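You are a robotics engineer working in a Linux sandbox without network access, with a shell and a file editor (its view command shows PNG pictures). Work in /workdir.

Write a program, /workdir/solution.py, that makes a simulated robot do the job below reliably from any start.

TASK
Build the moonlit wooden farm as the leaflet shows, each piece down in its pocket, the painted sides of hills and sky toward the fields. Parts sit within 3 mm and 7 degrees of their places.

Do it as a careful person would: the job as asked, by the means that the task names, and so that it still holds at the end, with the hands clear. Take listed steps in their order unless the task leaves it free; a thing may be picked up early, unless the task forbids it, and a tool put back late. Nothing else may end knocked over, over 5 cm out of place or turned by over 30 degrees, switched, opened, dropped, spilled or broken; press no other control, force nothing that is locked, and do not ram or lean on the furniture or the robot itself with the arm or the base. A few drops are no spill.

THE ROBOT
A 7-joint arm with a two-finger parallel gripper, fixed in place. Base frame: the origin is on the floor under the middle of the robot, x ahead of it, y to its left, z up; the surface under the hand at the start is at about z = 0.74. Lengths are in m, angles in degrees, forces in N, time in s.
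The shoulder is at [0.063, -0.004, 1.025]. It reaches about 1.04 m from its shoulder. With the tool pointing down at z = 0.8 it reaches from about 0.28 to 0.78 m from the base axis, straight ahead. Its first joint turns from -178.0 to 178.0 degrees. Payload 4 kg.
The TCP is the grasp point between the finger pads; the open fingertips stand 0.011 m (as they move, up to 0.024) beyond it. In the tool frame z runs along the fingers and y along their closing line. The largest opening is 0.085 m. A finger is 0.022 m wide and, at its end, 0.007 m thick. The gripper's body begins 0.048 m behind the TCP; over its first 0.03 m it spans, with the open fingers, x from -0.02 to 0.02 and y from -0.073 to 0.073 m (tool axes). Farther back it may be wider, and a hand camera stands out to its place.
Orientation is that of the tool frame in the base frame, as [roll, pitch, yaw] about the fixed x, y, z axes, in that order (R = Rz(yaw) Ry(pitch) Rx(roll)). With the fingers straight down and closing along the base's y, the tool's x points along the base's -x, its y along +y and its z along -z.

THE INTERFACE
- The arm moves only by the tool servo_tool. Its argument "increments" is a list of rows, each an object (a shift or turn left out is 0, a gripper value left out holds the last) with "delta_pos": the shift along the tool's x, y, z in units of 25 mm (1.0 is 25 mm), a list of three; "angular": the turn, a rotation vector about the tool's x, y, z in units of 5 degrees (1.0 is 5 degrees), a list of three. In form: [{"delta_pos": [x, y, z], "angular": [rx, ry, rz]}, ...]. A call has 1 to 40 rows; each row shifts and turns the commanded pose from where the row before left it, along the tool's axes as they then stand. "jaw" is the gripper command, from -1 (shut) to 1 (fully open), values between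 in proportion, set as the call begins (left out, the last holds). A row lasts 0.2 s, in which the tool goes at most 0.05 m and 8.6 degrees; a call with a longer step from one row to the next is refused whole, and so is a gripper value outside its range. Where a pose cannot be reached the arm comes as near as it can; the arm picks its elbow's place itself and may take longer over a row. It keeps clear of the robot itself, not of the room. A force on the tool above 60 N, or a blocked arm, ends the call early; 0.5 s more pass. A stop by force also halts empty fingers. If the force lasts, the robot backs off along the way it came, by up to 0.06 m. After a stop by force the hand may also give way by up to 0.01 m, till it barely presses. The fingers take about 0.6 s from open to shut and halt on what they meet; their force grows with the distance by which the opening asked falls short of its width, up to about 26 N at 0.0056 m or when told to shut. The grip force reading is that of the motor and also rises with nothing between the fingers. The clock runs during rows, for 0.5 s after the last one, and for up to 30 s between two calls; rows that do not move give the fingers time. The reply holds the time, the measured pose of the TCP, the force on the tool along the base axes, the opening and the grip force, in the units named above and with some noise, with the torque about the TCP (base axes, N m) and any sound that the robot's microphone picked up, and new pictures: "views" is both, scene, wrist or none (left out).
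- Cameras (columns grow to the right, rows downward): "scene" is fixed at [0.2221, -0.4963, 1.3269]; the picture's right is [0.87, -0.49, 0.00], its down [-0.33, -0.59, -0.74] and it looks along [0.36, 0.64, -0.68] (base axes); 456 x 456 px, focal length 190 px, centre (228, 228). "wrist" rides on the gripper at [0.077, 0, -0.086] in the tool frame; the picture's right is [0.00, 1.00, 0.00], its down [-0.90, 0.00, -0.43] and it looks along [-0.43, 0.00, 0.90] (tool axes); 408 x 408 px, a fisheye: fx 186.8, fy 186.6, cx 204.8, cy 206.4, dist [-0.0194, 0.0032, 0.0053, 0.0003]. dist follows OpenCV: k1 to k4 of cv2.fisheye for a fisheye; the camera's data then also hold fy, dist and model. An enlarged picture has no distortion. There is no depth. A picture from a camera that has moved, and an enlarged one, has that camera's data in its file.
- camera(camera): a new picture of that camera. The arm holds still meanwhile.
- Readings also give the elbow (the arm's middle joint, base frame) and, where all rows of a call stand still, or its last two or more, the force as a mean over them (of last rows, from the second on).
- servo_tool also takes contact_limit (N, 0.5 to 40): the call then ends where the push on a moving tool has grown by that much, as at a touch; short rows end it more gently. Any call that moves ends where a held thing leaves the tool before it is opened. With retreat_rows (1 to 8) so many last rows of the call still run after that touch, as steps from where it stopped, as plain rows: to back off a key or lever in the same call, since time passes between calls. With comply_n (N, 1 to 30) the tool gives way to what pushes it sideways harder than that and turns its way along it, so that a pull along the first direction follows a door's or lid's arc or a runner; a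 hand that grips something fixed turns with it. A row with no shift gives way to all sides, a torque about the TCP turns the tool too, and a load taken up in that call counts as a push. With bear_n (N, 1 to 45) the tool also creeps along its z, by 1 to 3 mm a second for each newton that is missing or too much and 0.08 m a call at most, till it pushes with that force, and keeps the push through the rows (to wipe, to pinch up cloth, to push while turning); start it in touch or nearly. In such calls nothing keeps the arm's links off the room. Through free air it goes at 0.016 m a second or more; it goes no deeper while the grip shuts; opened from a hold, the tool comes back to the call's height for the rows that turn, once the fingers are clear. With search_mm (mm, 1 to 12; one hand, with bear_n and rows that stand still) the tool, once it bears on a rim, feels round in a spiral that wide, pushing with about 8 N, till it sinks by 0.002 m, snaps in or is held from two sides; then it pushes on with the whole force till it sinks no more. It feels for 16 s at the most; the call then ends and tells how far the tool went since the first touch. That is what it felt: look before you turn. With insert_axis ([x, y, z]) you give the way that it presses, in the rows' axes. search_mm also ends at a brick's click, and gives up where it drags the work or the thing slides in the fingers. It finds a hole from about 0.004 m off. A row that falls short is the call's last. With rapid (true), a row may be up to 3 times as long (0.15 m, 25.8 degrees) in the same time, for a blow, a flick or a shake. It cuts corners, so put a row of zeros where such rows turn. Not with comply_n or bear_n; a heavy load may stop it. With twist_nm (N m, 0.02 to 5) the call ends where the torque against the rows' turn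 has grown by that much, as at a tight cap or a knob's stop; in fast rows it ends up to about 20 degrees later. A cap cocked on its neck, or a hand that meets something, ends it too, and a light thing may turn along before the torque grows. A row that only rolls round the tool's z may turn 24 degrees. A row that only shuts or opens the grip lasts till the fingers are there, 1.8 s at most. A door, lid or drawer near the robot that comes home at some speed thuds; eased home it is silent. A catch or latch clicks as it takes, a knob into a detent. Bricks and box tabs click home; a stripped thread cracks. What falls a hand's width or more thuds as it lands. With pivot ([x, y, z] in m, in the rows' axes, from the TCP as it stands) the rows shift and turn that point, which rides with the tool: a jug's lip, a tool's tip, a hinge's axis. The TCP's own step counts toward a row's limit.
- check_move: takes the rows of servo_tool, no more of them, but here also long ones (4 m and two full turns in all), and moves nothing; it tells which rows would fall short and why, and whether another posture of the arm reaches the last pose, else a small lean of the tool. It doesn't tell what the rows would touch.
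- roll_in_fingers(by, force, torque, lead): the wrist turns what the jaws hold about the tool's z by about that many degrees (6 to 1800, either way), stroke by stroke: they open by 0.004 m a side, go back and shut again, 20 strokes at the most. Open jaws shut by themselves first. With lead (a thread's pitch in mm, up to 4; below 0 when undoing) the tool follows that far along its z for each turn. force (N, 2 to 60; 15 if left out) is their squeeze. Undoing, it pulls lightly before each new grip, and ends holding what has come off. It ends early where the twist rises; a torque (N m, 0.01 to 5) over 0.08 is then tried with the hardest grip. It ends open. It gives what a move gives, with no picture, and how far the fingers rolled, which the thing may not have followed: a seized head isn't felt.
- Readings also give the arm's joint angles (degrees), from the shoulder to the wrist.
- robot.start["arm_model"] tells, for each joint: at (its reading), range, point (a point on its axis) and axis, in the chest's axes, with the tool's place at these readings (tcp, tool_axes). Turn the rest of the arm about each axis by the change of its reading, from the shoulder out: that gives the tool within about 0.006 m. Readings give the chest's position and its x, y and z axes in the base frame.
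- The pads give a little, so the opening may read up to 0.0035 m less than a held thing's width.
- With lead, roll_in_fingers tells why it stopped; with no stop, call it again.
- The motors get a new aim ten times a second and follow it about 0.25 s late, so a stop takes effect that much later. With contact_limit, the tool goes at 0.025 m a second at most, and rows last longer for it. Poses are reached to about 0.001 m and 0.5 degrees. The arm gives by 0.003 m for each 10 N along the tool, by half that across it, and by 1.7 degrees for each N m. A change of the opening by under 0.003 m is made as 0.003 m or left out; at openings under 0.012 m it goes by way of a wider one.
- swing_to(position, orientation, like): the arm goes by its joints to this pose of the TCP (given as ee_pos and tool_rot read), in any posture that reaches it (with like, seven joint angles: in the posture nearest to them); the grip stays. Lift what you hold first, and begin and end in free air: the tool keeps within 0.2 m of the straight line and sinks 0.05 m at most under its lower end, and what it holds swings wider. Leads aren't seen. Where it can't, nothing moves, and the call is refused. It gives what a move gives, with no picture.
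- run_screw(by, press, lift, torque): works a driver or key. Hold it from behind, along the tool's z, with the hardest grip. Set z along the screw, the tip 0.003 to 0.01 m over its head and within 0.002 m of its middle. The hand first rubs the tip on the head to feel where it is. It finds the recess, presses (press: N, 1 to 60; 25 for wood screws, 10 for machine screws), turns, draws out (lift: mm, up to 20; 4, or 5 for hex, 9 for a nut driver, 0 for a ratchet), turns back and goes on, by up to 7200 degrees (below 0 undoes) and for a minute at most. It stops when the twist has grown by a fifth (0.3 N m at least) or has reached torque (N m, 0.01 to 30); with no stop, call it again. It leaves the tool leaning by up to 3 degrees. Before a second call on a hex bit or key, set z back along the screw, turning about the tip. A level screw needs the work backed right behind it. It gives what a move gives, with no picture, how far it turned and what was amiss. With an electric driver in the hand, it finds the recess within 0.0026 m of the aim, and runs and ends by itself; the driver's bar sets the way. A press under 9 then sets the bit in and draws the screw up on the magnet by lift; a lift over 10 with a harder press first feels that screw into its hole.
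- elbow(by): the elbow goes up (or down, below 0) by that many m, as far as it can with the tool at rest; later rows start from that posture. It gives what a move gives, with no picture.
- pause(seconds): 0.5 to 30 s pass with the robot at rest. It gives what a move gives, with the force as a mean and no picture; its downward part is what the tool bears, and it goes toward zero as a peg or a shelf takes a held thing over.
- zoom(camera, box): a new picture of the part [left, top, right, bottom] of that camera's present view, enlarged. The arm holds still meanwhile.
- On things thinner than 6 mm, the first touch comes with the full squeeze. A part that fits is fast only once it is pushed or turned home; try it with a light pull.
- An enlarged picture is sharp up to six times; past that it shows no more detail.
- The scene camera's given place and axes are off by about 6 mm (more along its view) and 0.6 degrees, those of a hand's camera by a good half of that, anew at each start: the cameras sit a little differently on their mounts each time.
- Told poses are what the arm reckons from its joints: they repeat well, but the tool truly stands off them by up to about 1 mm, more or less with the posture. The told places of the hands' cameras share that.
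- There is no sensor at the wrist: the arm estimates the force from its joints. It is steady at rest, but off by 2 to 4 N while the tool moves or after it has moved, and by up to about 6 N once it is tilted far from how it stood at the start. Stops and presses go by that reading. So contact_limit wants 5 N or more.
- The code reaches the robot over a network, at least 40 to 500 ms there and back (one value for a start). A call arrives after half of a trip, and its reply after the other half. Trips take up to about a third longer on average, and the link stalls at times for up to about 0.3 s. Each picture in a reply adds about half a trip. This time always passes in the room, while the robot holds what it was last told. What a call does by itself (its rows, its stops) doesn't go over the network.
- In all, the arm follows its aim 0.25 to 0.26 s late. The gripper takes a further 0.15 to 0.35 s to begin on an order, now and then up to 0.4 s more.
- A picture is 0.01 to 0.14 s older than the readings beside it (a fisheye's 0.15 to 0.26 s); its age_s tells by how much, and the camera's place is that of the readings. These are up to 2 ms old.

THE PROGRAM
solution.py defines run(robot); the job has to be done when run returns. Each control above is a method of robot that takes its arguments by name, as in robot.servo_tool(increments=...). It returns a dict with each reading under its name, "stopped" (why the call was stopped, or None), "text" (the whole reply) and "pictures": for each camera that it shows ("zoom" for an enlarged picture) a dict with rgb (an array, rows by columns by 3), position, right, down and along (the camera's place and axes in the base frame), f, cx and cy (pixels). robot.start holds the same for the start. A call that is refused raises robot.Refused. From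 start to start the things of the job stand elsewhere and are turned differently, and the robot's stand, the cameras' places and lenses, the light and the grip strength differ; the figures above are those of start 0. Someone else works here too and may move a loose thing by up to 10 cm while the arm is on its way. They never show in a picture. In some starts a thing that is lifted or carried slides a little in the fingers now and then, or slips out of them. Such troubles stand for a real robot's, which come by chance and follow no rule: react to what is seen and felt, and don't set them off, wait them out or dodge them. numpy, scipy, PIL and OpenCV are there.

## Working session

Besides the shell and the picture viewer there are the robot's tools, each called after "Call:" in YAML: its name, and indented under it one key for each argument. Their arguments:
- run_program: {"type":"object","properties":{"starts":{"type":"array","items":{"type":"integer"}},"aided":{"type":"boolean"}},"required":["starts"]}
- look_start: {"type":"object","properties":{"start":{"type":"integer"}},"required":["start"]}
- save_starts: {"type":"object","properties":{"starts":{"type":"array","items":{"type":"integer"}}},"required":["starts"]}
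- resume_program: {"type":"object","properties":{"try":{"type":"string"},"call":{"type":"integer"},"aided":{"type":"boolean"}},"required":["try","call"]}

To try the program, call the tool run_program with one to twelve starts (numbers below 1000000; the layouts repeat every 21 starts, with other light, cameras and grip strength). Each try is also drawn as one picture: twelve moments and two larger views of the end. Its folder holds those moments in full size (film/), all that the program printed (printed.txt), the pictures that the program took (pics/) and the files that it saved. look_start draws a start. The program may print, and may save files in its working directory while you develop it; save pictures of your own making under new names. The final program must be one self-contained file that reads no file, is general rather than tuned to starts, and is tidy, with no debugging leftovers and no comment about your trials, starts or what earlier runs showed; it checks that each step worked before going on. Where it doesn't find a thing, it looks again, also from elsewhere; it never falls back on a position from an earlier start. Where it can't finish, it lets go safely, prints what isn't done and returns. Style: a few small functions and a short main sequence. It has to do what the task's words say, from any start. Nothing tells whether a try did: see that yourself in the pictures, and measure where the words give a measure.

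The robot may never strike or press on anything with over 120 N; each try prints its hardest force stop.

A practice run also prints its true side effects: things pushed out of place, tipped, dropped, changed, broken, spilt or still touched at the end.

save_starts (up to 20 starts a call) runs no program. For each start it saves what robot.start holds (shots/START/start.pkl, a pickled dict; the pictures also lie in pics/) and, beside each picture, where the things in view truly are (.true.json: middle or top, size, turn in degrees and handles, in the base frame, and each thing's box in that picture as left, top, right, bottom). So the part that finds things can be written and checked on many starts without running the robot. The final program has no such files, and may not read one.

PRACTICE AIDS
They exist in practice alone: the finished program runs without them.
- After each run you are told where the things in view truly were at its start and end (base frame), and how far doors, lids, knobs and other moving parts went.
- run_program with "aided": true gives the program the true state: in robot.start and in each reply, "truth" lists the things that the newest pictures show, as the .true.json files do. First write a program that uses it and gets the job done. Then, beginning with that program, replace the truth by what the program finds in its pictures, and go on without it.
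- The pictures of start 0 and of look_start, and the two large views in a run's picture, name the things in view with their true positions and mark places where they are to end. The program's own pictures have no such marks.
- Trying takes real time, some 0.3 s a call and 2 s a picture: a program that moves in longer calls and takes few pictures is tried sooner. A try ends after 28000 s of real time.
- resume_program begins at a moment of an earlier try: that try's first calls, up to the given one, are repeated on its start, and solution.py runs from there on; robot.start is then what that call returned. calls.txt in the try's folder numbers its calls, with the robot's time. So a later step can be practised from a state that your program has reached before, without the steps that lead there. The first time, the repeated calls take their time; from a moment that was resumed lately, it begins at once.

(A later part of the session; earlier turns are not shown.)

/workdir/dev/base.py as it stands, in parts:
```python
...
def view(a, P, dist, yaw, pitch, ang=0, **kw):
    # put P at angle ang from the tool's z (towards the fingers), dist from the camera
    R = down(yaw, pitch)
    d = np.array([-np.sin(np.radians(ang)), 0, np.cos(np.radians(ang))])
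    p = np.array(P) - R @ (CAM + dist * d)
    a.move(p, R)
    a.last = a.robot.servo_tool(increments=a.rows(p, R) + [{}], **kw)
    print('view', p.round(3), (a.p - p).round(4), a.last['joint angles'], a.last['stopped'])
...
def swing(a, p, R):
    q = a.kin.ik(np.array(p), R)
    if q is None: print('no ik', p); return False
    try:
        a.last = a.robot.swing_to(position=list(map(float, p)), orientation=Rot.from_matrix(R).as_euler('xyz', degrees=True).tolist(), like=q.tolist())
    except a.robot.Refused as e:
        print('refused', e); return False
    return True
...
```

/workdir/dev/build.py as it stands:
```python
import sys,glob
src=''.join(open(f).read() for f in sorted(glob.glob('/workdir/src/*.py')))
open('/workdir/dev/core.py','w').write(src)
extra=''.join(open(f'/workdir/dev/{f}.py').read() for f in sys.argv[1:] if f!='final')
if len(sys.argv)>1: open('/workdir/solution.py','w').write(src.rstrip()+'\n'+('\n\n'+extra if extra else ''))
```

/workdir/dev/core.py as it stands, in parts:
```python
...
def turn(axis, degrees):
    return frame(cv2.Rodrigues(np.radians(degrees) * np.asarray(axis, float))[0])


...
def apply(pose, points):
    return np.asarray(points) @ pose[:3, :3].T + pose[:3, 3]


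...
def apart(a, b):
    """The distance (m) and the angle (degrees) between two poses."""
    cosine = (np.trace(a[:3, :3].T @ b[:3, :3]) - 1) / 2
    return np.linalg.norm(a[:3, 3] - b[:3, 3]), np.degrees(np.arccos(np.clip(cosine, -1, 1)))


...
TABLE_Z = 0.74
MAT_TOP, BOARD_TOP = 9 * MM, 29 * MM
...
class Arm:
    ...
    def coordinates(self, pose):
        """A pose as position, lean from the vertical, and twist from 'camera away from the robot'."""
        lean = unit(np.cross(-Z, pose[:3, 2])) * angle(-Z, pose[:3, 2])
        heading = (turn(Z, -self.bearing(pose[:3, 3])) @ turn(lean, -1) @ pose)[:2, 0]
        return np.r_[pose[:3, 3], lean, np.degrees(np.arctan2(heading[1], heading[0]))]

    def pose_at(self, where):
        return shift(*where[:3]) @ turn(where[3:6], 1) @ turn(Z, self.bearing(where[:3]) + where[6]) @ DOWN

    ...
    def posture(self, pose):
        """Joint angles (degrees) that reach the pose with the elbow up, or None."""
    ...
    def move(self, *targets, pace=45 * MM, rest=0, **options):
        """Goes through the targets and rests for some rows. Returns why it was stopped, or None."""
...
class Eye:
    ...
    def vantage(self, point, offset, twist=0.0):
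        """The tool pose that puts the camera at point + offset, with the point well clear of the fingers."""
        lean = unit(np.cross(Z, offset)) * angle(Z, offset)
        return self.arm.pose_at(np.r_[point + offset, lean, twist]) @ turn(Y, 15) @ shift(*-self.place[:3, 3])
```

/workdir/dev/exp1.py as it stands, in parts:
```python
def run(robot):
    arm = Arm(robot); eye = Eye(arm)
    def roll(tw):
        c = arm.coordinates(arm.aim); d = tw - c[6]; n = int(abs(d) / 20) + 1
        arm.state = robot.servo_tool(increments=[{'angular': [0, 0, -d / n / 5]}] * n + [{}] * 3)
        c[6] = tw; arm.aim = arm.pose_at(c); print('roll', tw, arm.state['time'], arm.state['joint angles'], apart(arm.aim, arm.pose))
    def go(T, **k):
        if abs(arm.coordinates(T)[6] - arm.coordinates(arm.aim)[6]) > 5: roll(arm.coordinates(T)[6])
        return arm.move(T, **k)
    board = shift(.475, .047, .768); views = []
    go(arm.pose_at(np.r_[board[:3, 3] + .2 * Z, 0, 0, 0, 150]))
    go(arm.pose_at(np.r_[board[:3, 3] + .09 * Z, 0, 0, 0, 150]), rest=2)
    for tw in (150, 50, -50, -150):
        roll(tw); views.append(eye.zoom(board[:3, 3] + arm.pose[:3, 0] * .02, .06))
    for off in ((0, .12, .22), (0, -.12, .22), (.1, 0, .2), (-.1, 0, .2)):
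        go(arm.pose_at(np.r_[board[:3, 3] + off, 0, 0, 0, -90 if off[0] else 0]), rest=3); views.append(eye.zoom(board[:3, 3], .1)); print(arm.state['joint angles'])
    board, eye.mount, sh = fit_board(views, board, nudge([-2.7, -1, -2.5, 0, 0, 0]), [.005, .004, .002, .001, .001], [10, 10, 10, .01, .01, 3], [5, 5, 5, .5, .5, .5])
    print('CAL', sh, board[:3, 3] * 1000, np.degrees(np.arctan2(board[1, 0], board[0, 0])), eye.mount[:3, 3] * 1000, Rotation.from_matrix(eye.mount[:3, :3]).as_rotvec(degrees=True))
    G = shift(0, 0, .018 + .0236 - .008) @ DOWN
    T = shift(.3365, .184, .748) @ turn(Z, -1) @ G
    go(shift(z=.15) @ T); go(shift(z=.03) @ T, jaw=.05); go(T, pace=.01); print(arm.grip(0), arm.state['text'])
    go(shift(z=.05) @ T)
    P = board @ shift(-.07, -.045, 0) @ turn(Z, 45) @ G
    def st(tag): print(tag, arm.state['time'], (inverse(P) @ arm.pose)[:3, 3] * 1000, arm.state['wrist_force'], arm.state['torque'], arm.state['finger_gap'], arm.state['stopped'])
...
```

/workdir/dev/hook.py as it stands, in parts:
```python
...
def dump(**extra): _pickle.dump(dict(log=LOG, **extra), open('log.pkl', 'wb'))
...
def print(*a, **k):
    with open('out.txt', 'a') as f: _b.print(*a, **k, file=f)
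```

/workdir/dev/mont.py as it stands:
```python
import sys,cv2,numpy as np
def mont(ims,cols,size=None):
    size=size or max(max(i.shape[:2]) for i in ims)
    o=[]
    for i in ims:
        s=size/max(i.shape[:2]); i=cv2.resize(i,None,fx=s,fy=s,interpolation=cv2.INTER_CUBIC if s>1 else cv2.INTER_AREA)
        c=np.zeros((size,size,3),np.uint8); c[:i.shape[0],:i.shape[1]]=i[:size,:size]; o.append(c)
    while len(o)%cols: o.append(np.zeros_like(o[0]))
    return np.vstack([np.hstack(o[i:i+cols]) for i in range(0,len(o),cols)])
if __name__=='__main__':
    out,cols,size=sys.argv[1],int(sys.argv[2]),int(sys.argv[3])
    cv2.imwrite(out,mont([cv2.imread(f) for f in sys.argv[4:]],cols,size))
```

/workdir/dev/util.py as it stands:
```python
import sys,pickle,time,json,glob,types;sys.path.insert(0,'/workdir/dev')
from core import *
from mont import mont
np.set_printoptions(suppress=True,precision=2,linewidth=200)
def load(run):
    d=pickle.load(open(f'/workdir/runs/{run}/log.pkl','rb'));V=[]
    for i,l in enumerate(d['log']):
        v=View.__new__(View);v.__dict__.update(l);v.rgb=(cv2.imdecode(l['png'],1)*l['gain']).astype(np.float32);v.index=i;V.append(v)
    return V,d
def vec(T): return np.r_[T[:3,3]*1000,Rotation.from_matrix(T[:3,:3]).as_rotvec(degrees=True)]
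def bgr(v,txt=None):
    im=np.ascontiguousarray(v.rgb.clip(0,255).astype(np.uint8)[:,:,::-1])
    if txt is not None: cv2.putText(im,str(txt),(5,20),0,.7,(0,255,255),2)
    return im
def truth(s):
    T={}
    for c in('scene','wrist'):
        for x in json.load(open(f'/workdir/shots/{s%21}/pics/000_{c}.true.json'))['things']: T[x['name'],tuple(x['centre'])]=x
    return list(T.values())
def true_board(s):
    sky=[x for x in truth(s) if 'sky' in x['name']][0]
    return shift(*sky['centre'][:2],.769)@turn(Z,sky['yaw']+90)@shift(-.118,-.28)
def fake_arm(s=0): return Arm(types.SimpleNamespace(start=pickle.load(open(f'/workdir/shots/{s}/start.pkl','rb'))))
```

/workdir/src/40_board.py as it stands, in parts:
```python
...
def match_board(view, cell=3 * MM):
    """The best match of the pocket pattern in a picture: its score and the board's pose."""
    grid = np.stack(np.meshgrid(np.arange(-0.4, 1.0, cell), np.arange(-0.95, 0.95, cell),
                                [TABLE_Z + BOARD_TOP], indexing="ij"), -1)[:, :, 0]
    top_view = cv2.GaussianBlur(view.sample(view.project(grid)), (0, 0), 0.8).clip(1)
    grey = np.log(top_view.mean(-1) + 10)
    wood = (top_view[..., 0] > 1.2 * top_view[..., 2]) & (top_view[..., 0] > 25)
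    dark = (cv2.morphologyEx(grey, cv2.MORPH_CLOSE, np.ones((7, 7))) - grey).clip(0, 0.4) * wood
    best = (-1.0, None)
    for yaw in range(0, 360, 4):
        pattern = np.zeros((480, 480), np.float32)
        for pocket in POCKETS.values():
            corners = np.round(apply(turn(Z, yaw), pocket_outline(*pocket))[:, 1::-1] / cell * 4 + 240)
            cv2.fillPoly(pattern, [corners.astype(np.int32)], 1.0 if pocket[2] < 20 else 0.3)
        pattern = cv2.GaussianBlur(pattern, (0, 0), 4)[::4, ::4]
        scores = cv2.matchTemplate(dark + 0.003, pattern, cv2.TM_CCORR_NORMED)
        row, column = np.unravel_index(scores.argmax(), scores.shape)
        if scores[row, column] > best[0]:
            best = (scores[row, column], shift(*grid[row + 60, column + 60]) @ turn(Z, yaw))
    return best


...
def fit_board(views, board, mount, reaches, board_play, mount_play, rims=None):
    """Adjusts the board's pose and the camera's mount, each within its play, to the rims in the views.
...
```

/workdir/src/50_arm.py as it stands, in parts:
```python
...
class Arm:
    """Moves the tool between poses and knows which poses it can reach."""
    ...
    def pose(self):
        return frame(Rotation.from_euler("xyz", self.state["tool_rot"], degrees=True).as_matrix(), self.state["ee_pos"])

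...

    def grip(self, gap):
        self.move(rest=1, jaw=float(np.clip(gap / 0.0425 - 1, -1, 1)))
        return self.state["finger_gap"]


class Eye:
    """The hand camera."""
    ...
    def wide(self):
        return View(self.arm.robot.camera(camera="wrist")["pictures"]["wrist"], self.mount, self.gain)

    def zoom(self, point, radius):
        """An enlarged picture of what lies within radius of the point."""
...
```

```bash
cd /workdir && grep -v -e chest -e elbow runs/010_start0/out.txt; cd dev; python3 -c "
from util import *
V,d=load('010_start0');cv2.imwrite('../pics/m1.png',mont([bgr(V[i],i) for i in (0,1,4,8,9,15,17,18)],4,330))"
```

```text
roll 149.99999999999997 1.4 [31.4, 9.9, -16.2, 89.0, 2.9, 81.6, 147.1] (np.float64(0.0007348469228349556), np.float64(0.09045964316482137))
roll 150 7.0 [7.3, 28.5, 1.4, 107.7, -0.8, 44.0, 150.9] (np.float64(0.0006708203932499768), np.float64(0.20198558323438917))
roll 50 9.4 [50.5, 47.0, 72.8, 109.4, -50.7, 64.7, 99.3] (np.float64(0.000435889894354056), np.float64(0.2347822632807289))
roll -50 12.3 [53.9, 67.7, 97.3, 109.8, -66.7, 88.9, 13.6] (np.float64(0.00037416573867736405), np.float64(0.15854098862304256))
roll -150 15.3 [51.6, 78.9, 108.8, 109.4, -72.6, 103.5, -81.9] (np.float64(0.0007141428428542889), np.float64(0.21248003996303022))
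roll -1.1243985292064493e-15 18.4 [14.2, 28.4, 11.1, 108.3, -7.5, 43.7, 7.3] (np.float64(0.00031622776601686017), np.float64(0.28205898732881257))
[26.2, 21.6, 6.4, 90.6, -2.5, 67.8, 2.4]
[3.4, 18.7, 18.4, 95.5, -6.3, 66.8, 6.6]
roll -89.99999999999999 26.0 [40.3, 43.8, 91.3, 96.8, -43.8, 86.0, -44.7] (np.float64(0.0007211102550927647), np.float64(0.19468045354635347))
[43.0, 51.4, 81.8, 80.0, -50.8, 89.7, -50.8]
[73.2, 38.3, 102.8, 116.1, -38.1, 77.4, -38.7]
CAL 0.9309542280837859 [475.2   47.75 771.67] 0.11092833151391342 [-1.72  0.68 -5.26] [ 0.16 -0.04 -0.32]
roll -34.65313498158634 33.4 [63.7, 11.1, 65.2, 115.8, -11.4, 60.2, -19.2] (np.float64(0.0010630145812734783), np.float64(0.32189340898210256))
0.0301 time: 39.9
ee_pos: [0.3358, 0.1832, 0.7818]
tool_rot: [179.9, 0.1, -0.8]
wrist_force: [0.8, 0.8, 2.4]
mean force: [0.91, 0.69, 2.4]
torque: [-0.08, 0.22, -0.01]
finger_gap: 0.0301
finger_force: 25.4
joint angles: [57.9, 34.2, 33.4, 128.5, -40.9, 28.1, 7.2]
joints allow a turn about the tool's z of: [210.0, -280.0]
roll 44.6717727244079 43.0 [22.3, 24.7, -14.1, 124.6, 10.7, 32.1, 34.0] (np.float64(0.0010198039027185751), np.float64(0.301032211563189))
--- (0, 0) 46.7 [-0.67  0.55 -4.2 ] [0.1, 0.3, 0.4] [-0.05, 0.22, -0.02] 0.0301 None
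in3 48.9 [-0.47  0.2   3.  ] [0.7, 0.8, 0.9] [-0.11, 0.18, 0.03] 0.0301 None
--- (1, 0) 51.5 [ 0.67  0.06 -3.9 ] [0.6, 0.5, -0.4] [0.05, 0.12, -0.16] 0.0301 None
in3 53.7 [0.24 0.49 2.8 ] [0.4, -0.1, 1.2] [-0.03, 0.16, 0.01] 0.0301 None
--- (-1, 0) 56.2 [-1.66  0.69 -4.6 ] [0.9, 0.4, -0.7] [-0.09, 0.16, -0.04] 0.0301 None
in3 58.5 [-1.6   0.76  2.4 ] [-0.1, 0.6, 1.2] [-0.12, 0.03, 0.03] 0.0301 None
--- (0, 1) 61.0 [-0.46  1.04 -4.2 ] [-0.2, -0.6, -0.8] [-0.14, 0.12, 0.05] 0.0301 None
in3 63.3 [-0.61  1.47  3.4 ] [0.6, -0.3, 1.4] [0.02, 0.29, -0.09] 0.0301 None
--- (0, -1) 65.8 [-0.74 -0.37 -3.9 ] [1.2, 0.0, 0.4] [0.01, 0.29, -0.17] 0.0301 None
in3 68.1 [-0.4  -0.44  2.2 ] [0.6, -0.1, 0.9] [0.03, 0.11, -0.04] 0.0301 None
--- (1.7, 0) 70.6 [ 0.67  0.06 -4.4 ] [0.6, -0.6, -0.5] [0.1, 0.08, -0.09] 0.0301 None
in3 72.9 [1.02 0.42 2.6 ] [0.3, 0.0, 0.1] [0.05, 0.08, -0.01] 0.0301 None
--- (-1.7, 0) 75.4 [-2.37  0.83 -3.8 ] [0.6, 0.6, 0.0] [0.07, 0.07, -0.16] 0.0301 None
in3 77.7 [-2.17  0.76  2.5 ] [0.6, -0.2, 0.7] [0.07, 0.05, -0.11] 0.0301 None
--- (0, 1.7) 80.2 [-0.68  2.1  -4.3 ] [-0.5, 0.5, 0.2] [0.04, -0.03, -0.13] 0.0301 None
in3 82.5 [-0.26  2.39  2.4 ] [0.2, -0.3, 1.2] [0.27, 0.05, -0.11] 0.0301 None
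--- (0, -1.7) 85.0 [-0.74 -0.79 -4.  ] [-0.1, -0.1, -0.5] [0.08, 0.08, 0.0] 0.0301 None
in3 87.2 [-0.68 -1.71  2.9 ] [0.3, 0.2, 0.7] [0.02, 0.16, 0.06] 0.0301 None
--- (3, 2) 89.8 [ 2.15  2.39 -4.3 ] [-1.0, 0.6, -0.8] [0.0, -0.11, -0.14] 0.0301 None
in3 92.0 [2.57 2.4  2.9 ] [-0.9, 0.8, 0.9] [0.01, -0.07, -0.22] 0.0301 None
search 98.1 [ 1.15  0.   11.4 ] [0.5, -0.6, 1.2] [0.15, 0.08, -0.1] 0.0301 stopped in row 3: it sank and bears again, or is held from two sides; the commanded pose is now the measured one
time: 98.1
ee_pos: [0.4061, 0.0034, 0.7938]
tool_rot: [179.8, 0.2, 45.2]
wrist_force: [0.5, -0.6, 1.2]
mean force: [0.56, 0.01, 6.5]
torque: [0.15, 0.08, -0.1]
finger_gap: 0.0301
finger_force: 25.3
joint angles: [-2.8, 30.6, -4.5, 124.4, 6.0, 25.2, 38.6]
joints allow a turn about the tool's z of: [290.0, -200.0]
the tool went since the first touch: [-0.0031, 0.0006, -0.0082]
stopped in row 3: it sank and bears again, or is held from two sides; the commanded pose is now the measured one
open 99.4 [ 1.15  0.   11.5 ] [0.2, -0.3, 0.5] [0.15, 0.1, -0.09] 0.0399 None
[{'name': 'olive field tile', 'centre': [0.406, 0.002, 0.77], 'size': [0.03, 0.03, 0.018], 'yaw': 135.0, 'tilt': 0, 'foot_top_z': [0.761, 0.779]}]
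```

View /workdir/pics/m1.png

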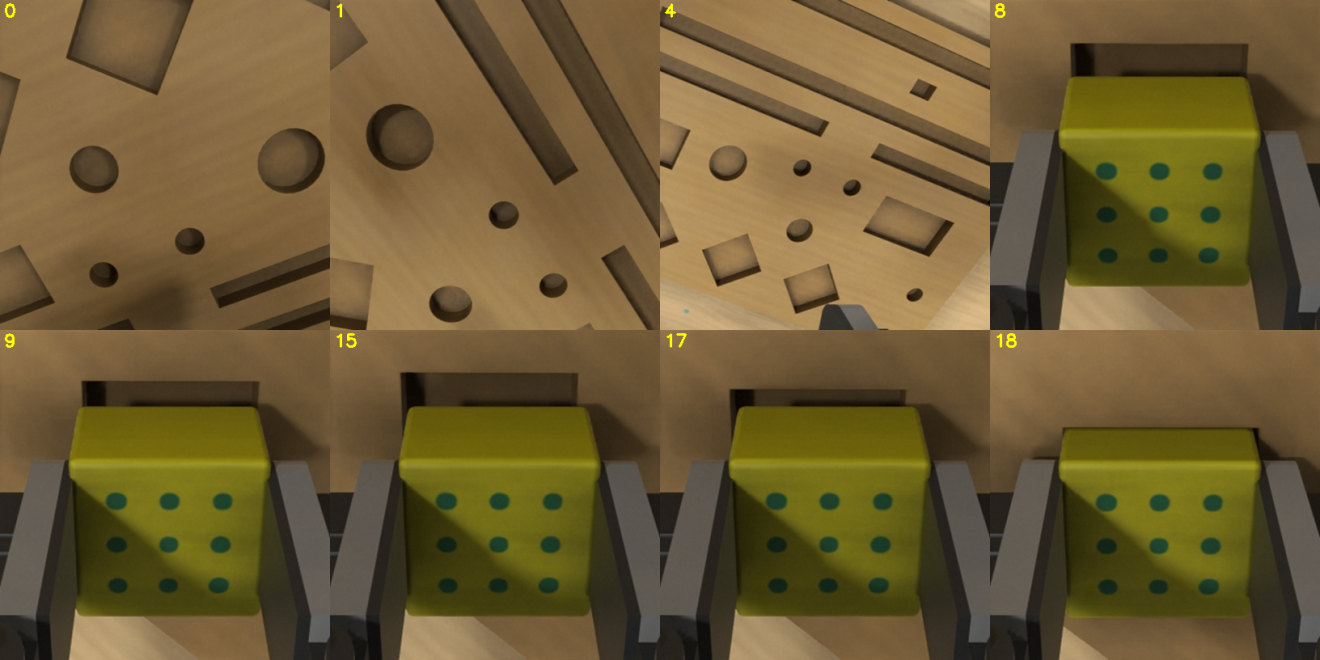

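```bash
cd /workdir
python3 - <<'E'
s=open('dev/exp1.py').read()
a=s.index("    def roll");b=s.index("    board = shift")
s=s[:a]+'''    def swing(T):
        arm.state = robot.swing_to(position=T[:3, 3].tolist(), orientation=Rotation.from_matrix(T[:3, :3]).as_euler('xyz', degrees=True).tolist(), like=arm.posture(T).tolist())
        arm.aim = T; print('swing', arm.state['time'], arm.state['joint angles'], apart(arm.aim, arm.pose))
    def roll(tw):
        c = arm.coordinates(arm.aim); c[6] = tw; swing(arm.pose_at(c)); arm.move(rest=1)
    def go(T, **k):
        if abs(arm.coordinates(T)[6] - arm.coordinates(arm.aim)[6]) > 5: roll(arm.coordinates(T)[6])
        return arm.move(T, **k)
'''+s[b:]
s=s.replace("go(arm.pose_at(np.r_[board[:3, 3] + off, 0, 0, 0, -90 if off[0] else 0]), rest=3)","go(arm.pose_at(np.r_[board[:3, 3] + off, 0, 0, 0, 0]) if off[1] else eye.vantage(board[:3,3], np.array(off)*1.2, 0), rest=3)")
s=s.replace("    dump(","""    c = arm.coordinates(arm.aim); c[6] = -90; c[2] = .95; arm.move(arm.pose_at(c)); print(arm.state['time'], arm.state['joint angles'])
    arm.state = robot.elbow(by=.3); print(arm.state['text'])
    dump(""")
open('dev/exp1.py','w').write(s)
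E
python3 dev/build.py hook exp1
```

```text
(no output)
```

Call:
run_program:
  starts: [0]
  aided: true

```text
start 0: the program crashed; ended at 48 s after 26 calls; force stops 0; side effects: none; picture: runs/011_start0/film.png
truly, at the start (base frame, m): night sky panel middle [0.593, 0.326, 0.823], turned -90.0 degrees; olive hill panel middle [0.538, 0.326, 0.801], turned -90.0 degrees; wide green hill middle [0.483, 0.388, 0.79], turned -90.0 degrees; narrow green hill middle [0.483, 0.256, 0.789], turned -90.0 degrees; wooden moon middle [0.418, 0.416, 0.821], turned -90.0 degrees; wooden tree middle [0.363, 0.414, 0.782], turned 59.0 degrees; wooden tree middle [0.418, 0.291, 0.786], turned -90.0 degrees; green field tile middle [0.368, 0.3, 0.758], turned 6.0 degrees; red field tile middle [0.341, 0.25, 0.758], turned -154.0 degrees; olive field tile middle [0.336, 0.183, 0.758], turned 89.0 degrees; wooden barn middle [0.385, -0.187, 0.769], turned 136.0 degrees; barn roof middle [0.304, -0.34, 0.76], turned -174.0 degrees; wooden farmhouse middle [0.465, -0.285, 0.771], turned -87.0 degrees; farmhouse roof middle [0.283, 0.052, 0.76], turned -142.0 degrees; wooden chimney middle [0.51, -0.385, 0.746], turned 70.0 degrees; wooden silo middle [0.505, -0.178, 0.78], turned -107.0 degrees
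truly, at the end (base frame, m): night sky panel middle [0.593, 0.326, 0.823], turned -90.0 degrees; olive hill panel middle [0.538, 0.326, 0.801], turned -90.0 degrees; wide green hill middle [0.483, 0.388, 0.79], turned -90.0 degrees; narrow green hill middle [0.483, 0.256, 0.789], turned -90.0 degrees; wooden moon middle [0.418, 0.416, 0.821], turned -90.0 degrees; wooden tree middle [0.363, 0.414, 0.782], turned 59.0 degrees; wooden tree middle [0.418, 0.291, 0.786], turned -90.0 degrees; green field tile middle [0.368, 0.3, 0.758], turned 6.0 degrees; red field tile middle [0.341, 0.25, 0.758], turned -154.0 degrees; olive field tile middle [0.336, 0.183, 0.758], turned 89.0 degrees; wooden barn middle [0.385, -0.187, 0.769], turned 136.0 degrees; barn roof middle [0.304, -0.34, 0.76], turned -174.0 degrees; wooden farmhouse middle [0.465, -0.285, 0.771], turned -87.0 degrees; farmhouse roof middle [0.283, 0.052, 0.76], turned -142.0 degrees; wooden chimney middle [0.51, -0.385, 0.746], turned 70.0 degrees; wooden silo middle [0.505, -0.178, 0.78], turned -107.0 degrees
Traceback (most recent call last):
  File "solution.py", line 352, in run
    go(shift(z=.15) @ T); go(shift(z=.03) @ T, jaw=.05); go(T, pace=.01); print(arm.grip(0), arm.state['text'])
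    ~~^^^^^^^^^^^^^^^^^^
  File "solution.py", line 339, in go
    if abs(arm.coordinates(T)[6] - arm.coordinates(arm.aim)[6]) > 5: roll(arm.coordinates(T)[6])
                                                                     ~~~~^^^^^^^^^^^^^^^^^^^^^^^
  File "solution.py", line 337, in roll
    c = arm.coordinates(arm.aim); c[6] = tw; swing(arm.pose_at(c)); arm.move(rest=1)
                                             ~~~~~^^^^^^^^^^^^^^^^
  File "solution.py", line 334, in swing
    arm.state = robot.swing_to(position=T[:3, 3].tolist(), orientation=Rotation.from_matrix(T[:3, :3]).as_euler('xyz', degrees=True).tolist(), like=arm.posture(T).tolist())
                                                                                                                                                    ^^^^^^^^^^^^^^^^^^^^^
AttributeError: 'NoneType' object has no attribute 'tolist'
```

```bash
cd /workdir && grep -v -e chest -e elbow -e finger_ -e torque: runs/011_start0/out.txt
```

```text
swing 1.5 [42.4, 9.2, -2.8, 89.4, 0.4, 81.5, 150.0] (np.float64(0.00041231056256176105), np.float64(0.24561356018423716))
swing 8.0 [5.5, 28.7, -1.3, 107.4, 1.0, 44.3, 149.2] (np.float64(0.00014142135623730373), np.float64(0.4252556237720451))
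swing 14.6 [5.8, 28.5, -0.7, 107.8, 0.6, 43.7, 49.5] (np.float64(0.0006928203230275307), np.float64(0.15854098862304256))
swing 21.2 [6.7, 28.4, 0.7, 107.9, -0.6, 43.6, -49.0] (np.float64(0.00034641016151378137), np.float64(0.16263018325645537))
swing 27.8 [6.4, 28.5, 0.0, 107.8, 0.2, 43.8, -150.0] (np.float64(0.00042426406871193413), np.float64(0.14423281390826362))
swing 37.0 [5.5, 28.5, -1.2, 107.8, 0.9, 43.8, -0.8] (np.float64(0.0003741657386773956), np.float64(0.15854098860924934))
[17.0, 22.0, -6.9, 90.2, 3.0, 68.0, -2.9]
[-5.8, 18.5, 5.8, 95.3, -1.9, 66.4, 2.2]
[3.7, 32.3, -0.3, 83.8, -2.0, 75.6, 1.4]
[12.9, 2.9, 5.2, 145.2, 15.0, 3.9, -14.0]
CAL 0.9885193982581156 [475.63  47.34 767.92] 0.18638129235516354 [-2.16 -0.4  -2.31] [ 0.32  0.1  -0.33]
```

```bash
cd /workdir && sed -i 's/(.1, 0, .2), (-.1, 0, .2))/(.1, 0, .2), (-.03, 0, .2))/' dev/exp1.py && python3 dev/build.py hook exp1
```

```text
(no output)
```

Call:
run_program:
  starts: [0]
  aided: true

```text
start 0: the program ran to its end; ended at 126 s after 82 calls; force stops 0; side effects: none; picture: runs/012_start0/film.png
truly, at the start (base frame, m): night sky panel middle [0.593, 0.326, 0.823], turned -90.0 degrees; olive hill panel middle [0.538, 0.326, 0.801], turned -90.0 degrees; wide green hill middle [0.483, 0.388, 0.79], turned -90.0 degrees; narrow green hill middle [0.483, 0.256, 0.789], turned -90.0 degrees; wooden moon middle [0.418, 0.416, 0.821], turned -90.0 degrees; wooden tree middle [0.363, 0.414, 0.782], turned 59.0 degrees; wooden tree middle [0.418, 0.291, 0.786], turned -90.0 degrees; green field tile middle [0.368, 0.3, 0.758], turned 6.0 degrees; red field tile middle [0.341, 0.25, 0.758], turned -154.0 degrees; olive field tile middle [0.336, 0.183,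 0.758], turned 89.0 degrees; wooden barn middle [0.385, -0.187, 0.769], turned 136.0 degrees; barn roof middle [0.304, -0.34, 0.76], turned -174.0 degrees; wooden farmhouse middle [0.465, -0.285, 0.771], turned -87.0 degrees; farmhouse roof middle [0.283, 0.052, 0.76], turned -142.0 degrees; wooden chimney middle [0.51, -0.385, 0.746], turned 70.0 degrees; wooden silo middle [0.505, -0.178, 0.78], turned -107.0 degrees
truly, at the end (base frame, m): night sky panel middle [0.593, 0.326, 0.823], turned -90.0 degrees; olive hill panel middle [0.538, 0.326, 0.801], turned -90.0 degrees; wide green hill middle [0.483, 0.388, 0.79], turned -90.0 degrees; narrow green hill middle [0.483, 0.256, 0.789], turned -90.0 degrees; wooden moon middle [0.418, 0.416, 0.821], turned -90.0 degrees; wooden tree middle [0.363, 0.414, 0.782], turned 59.0 degrees; wooden tree middle [0.418, 0.291, 0.786], turned -90.0 degrees; green field tile middle [0.368, 0.3, 0.758], turned 6.0 degrees; red field tile middle [0.341, 0.25, 0.758], turned -154.0 degrees; olive field tile middle [0.406, 0.001, 0.77], turned 135.0 degrees; wooden barn middle [0.385, -0.187, 0.769], turned 136.0 degrees; barn roof middle [0.304, -0.34, 0.76], turned -174.0 degrees; wooden farmhouse middle [0.465, -0.285, 0.771], turned -87.0 degrees; farmhouse roof middle [0.283, 0.052, 0.76], turned -142.0 degrees; wooden chimney middle [0.51, -0.385, 0.746], turned 70.0 degrees; wooden silo middle [0.505, -0.178, 0.78], turned -107.0 degrees
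```

```bash
cd /workdir && grep -v -e chest -e elbow: -e finger_ -e torque: -e ^swing runs/012_start0/out.txt
```

```text
[17.0, 22.0, -6.9, 90.2, 3.0, 68.0, -2.9]
[-5.8, 18.5, 5.8, 95.3, -1.9, 66.4, 2.2]
[3.7, 32.3, -0.3, 83.8, -2.0, 75.6, 1.4]
[8.9, 6.1, 1.3, 139.6, 5.9, 10.7, -6.0]
CAL 0.9893280632411067 [475.63  47.35 768.12] 0.18592991252951344 [-2.14 -0.32 -2.4 ] [ 0.32  0.09 -0.33]
0.0301 time: 57.8
ee_pos: [0.3364, 0.1842, 0.7818]
tool_rot: [179.9, 0.1, -0.8]
wrist_force: [0.6, 1.2, 1.4]
mean force: [0.56, 1.14, 1.39]
joint angles: [28.7, 31.7, -6.4, 127.2, 9.2, 21.7, -43.5]
joints allow a turn about the tool's z of: [210.0, -280.0]
--- (0, 0) 68.4 [-0.26 -0.28 -4.22] [0.0, 1.1, 1.7] [0.01, 0.26, -0.1] 0.0301 None
in3 70.6 [0.51 0.23 2.58] [1.3, 1.2, 2.2] [0.28, 0.1, -0.11] 0.0301 None
--- (1, 0) 73.2 [ 0.73 -0.41 -4.22] [0.1, -0.1, -0.1] [0.04, 0.14, -0.16] 0.0301 None
in3 75.4 [ 1.22 -0.2   2.98] [0.2, -0.2, 0.2] [0.1, 0.05, -0.04] 0.0301 None
--- (-1, 0) 78.0 [-0.96 -0.42 -3.92] [-0.1, -0.8, -0.2] [0.18, 0.07, -0.07] 0.0301 None
in3 80.2 [0.09 0.08 0.98] [1.0, 3.1, 5.0] [-0.09, 0.1, -0.15] 0.0301 None
--- (0, 1) 82.8 [-0.54  0.71 -3.92] [0.2, 0.2, 0.2] [0.09, 0.12, -0.1] 0.0301 None
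in3 85.0 [0.09 0.65 1.08] [-1.1, 1.1, 5.2] [0.04, 0.2, -0.09] 0.0301 None
--- (0, -1) 87.5 [-0.61 -1.06 -3.92] [1.0, 1.6, -1.1] [-0.2, 0.16, 0.05] 0.0301 None
in3 89.8 [ 0.45 -0.69  2.68] [1.4, 1.3, 2.2] [-0.22, 0.0, 0.08] 0.0301 None
--- (1.7, 0) 92.3 [ 1.44  0.01 -3.82] [1.4, 0.4, 0.4] [0.05, 0.31, -0.19] 0.0301 None
in3 94.6 [ 0.94 -0.48  1.58] [-0.8, -1.1, 4.7] [0.19, 0.25, -0.02] 0.0301 None
--- (-1.7, 0) 97.1 [-2.03 -0.21 -3.73] [1.2, 1.5, 0.7] [-0.18, 0.27, -0.09] 0.0301 None
in3 99.4 [-1.75  0.22  0.37] [-1.7, -0.4, 7.5] [0.13, 0.13, -0.08] 0.0301 None
--- (0, 1.7) 101.5 [-0.26  1.42 -3.83] [0.0, 0.3, -1.5] [0.04, 0.17, 0.03] 0.0301 None
in3 103.8 [-0.13  1.85  0.07] [-2.0, -0.8, 8.8] [0.11, 0.15, 0.02] 0.0301 None
--- (0, -1.7) 105.9 [ 0.45 -1.97 -4.22] [0.3, 0.1, 0.0] [-0.04, 0.12, 0.01] 0.0301 None
in3 108.2 [ 0.8  -1.19  0.88] [1.3, -0.4, 3.1] [-0.04, -0.06, 0.1] 0.0301 None
--- (3, 2) 110.7 [ 3.49  1.08 -4.62] [-1.3, 0.3, -0.4] [-0.05, -0.08, 0.0] 0.0301 None
in3 113.0 [3.98 1.72 0.08] [-0.9, 0.3, 6.3] [0.06, 0.2, -0.08] 0.0301 None
search 118.5 [ 1.01 -0.55  8.48] [0.1, -0.7, 2.0] [0.16, 0.22, -0.09] 0.0301 stopped in row 3: it sank and bears again, or is held from two sides; the commanded pose is now the measured one
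time: 118.5
ee_pos: [0.4061, 0.0032, 0.7932]
tool_rot: [-179.9, 0.0, 45.3]
wrist_force: [0.1, -0.7, 2.0]
mean force: [0.13, -0.02, 7.15]
joint angles: [5.2, 30.4, 6.6, 124.7, -7.9, 25.3, 52.9]
joints allow a turn about the tool's z of: [290.0, -200.0]
the tool went since the first touch: [-0.0035, 0.0012, -0.0084]
stopped in row 3: it sank and bears again, or is held from two sides; the commanded pose is now the measured one
open 119.7 [ 1.01 -0.55  8.48] [0.4, -0.6, 1.4] [0.15, 0.24, -0.08] 0.0399 None
[{'name': 'olive field tile', 'centre': [0.406, 0.001, 0.77], 'size': [0.03, 0.03, 0.018], 'yaw': 135.0, 'tilt': 0, 'foot_top_z': [0.761, 0.779]}]
125.1 [36.5, 13.8, 44.2, 113.7, -11.6, 56.7, -76.2]
time: 126.0
ee_pos: [0.4063, 0.0034, 0.9499]
tool_rot: [-179.9, 0.1, -89.3]
wrist_force: [0.4, 0.4, -0.1]
joint angles: [36.5, 13.8, 44.2, 113.7, -11.6, 56.7, -76.1]
out of reach, approached as far as the arm can: row 1
```

```bash
cd /workdir
python3 - <<'E'
s=open('src/50_arm.py').read()
s=s.replace('''    def grip(self, gap):''','''    def swing(self, target):
        """Goes by the joints, which also brings the elbow back up."""
        joints = self.posture(target)
        if joints is None:
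            return
        try:
            self.state = self.robot.swing_to(
                position=target[:3, 3].tolist(), like=joints.tolist(),
                orientation=Rotation.from_matrix(target[:3, :3]).as_euler("xyz", degrees=True).tolist())
        except self.robot.Refused:
            return
        self.aim = self.pose if self.state["stopped"] else target

    def grip(self, gap):''')
open('src/50_arm.py','w').write(s)
s=open('src/40_board.py').read()
s=s.replace('''    grid = np.stack(np.meshgrid(np.arange(-0.4, 1.0, cell), np.arange(-0.95, 0.95, cell),
                                [TABLE_Z + BOARD_TOP], indexing="ij"), -1)[:, :, 0]
''','''    span = np.arange(-0.55, 0.55, cell)
    grid = np.stack(np.meshgrid(*(view.pose[:2, 3:] + span), [TABLE_Z + BOARD_TOP], indexing="ij"), -1)[:, :, 0]
''')
s=s.replace('''        scores = cv2.matchTemplate(dark + 0.003, pattern, cv2.TM_CCORR_NORMED)
''','''        scores = cv2.matchTemplate(dark, pattern, cv2.TM_CCOEFF_NORMED) * (cv2.blur(dark, (120, 120)) > 0.005)[60:-59, 60:-59]
''')
open('src/40_board.py','w').write(s)
E
cat > dev/gather.py <<'E'
def run(robot):
    arm = Arm(robot); eye = Eye(arm)
    def go(T, **k):
        c = arm.coordinates(arm.aim); tw = arm.coordinates(T)[6]
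        if abs(tw - c[6]) > 40 or abs(arm.state['joint angles'][2]) > 25: c[6] = tw; arm.swing(arm.pose_at(c))
        arm.move(T, rest=3); print(arm.posture(T), arm.state['joint angles'], apart(T, arm.pose))
    up = arm.pose.copy(); up[2, 3] = 1.08; arm.move(up)
    for b in (-20, 30, -60):
        go(eye.vantage(apply(turn(Z, b), (.47, 0, .74)), .45 * Z))
        sc, board = match_board(eye.wide())
        v = eye.zoom(board[:3, 3], .15); sc2, board = match_board(v, .003)
        board, _, sh = fit_board([v], board, eye.mount, [.005, .004, .002], [10, 10, 10, 1, 1, 3], [.01] * 6)
        print('FIND', sc, sc2, sh)
        if sh > .75: break
    views = []; C = board[:3, 3]
    poses = [eye.vantage(C, board[:3, :3] @ o) for o in ((0, .13, .2), (.12, 0, .2), (0, -.13, .2))]
    poses += [arm.pose_at(np.r_[apply(board, o), 0, 0, 0, tw]) for o, tw in (((0, -.13, .2), 0), ((0, .13, .2), 0), ((0, 0, .1), 110), ((0, 0, .1), -110), ((0, 0, .1), 0))]
    for i, T in enumerate(poses):
        if i == 5: go(arm.pose_at(np.r_[apply(board, (0, 0, .2)), 0, 0, 0, 0]))
        go(T); views.append(eye.zoom(C, .1) if i < 5 else eye.zoom(C + .02 * T[:3, 0], .06))
    for x, y in ((-.1, -.33), (-.1, -.11), (-.1, .11), (-.1, .33), (.15, .33), (.15, .11), (.13, -.11), (.13, -.33)):
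        P = apply(board, (x, y, -.02)); go(eye.vantage(P, .42 * Z, 0)); eye.zoom(P, .22)
    P = apply(board, (.3, -.1, .05)); go(eye.vantage(P, board[:3, :3] @ (-.2, 0, .36), 0))
    eye.zoom(P, .22)
    dump(board=board, mount=eye.mount)
E
python3 dev/build.py hook gather
```

```text
(no output)
```

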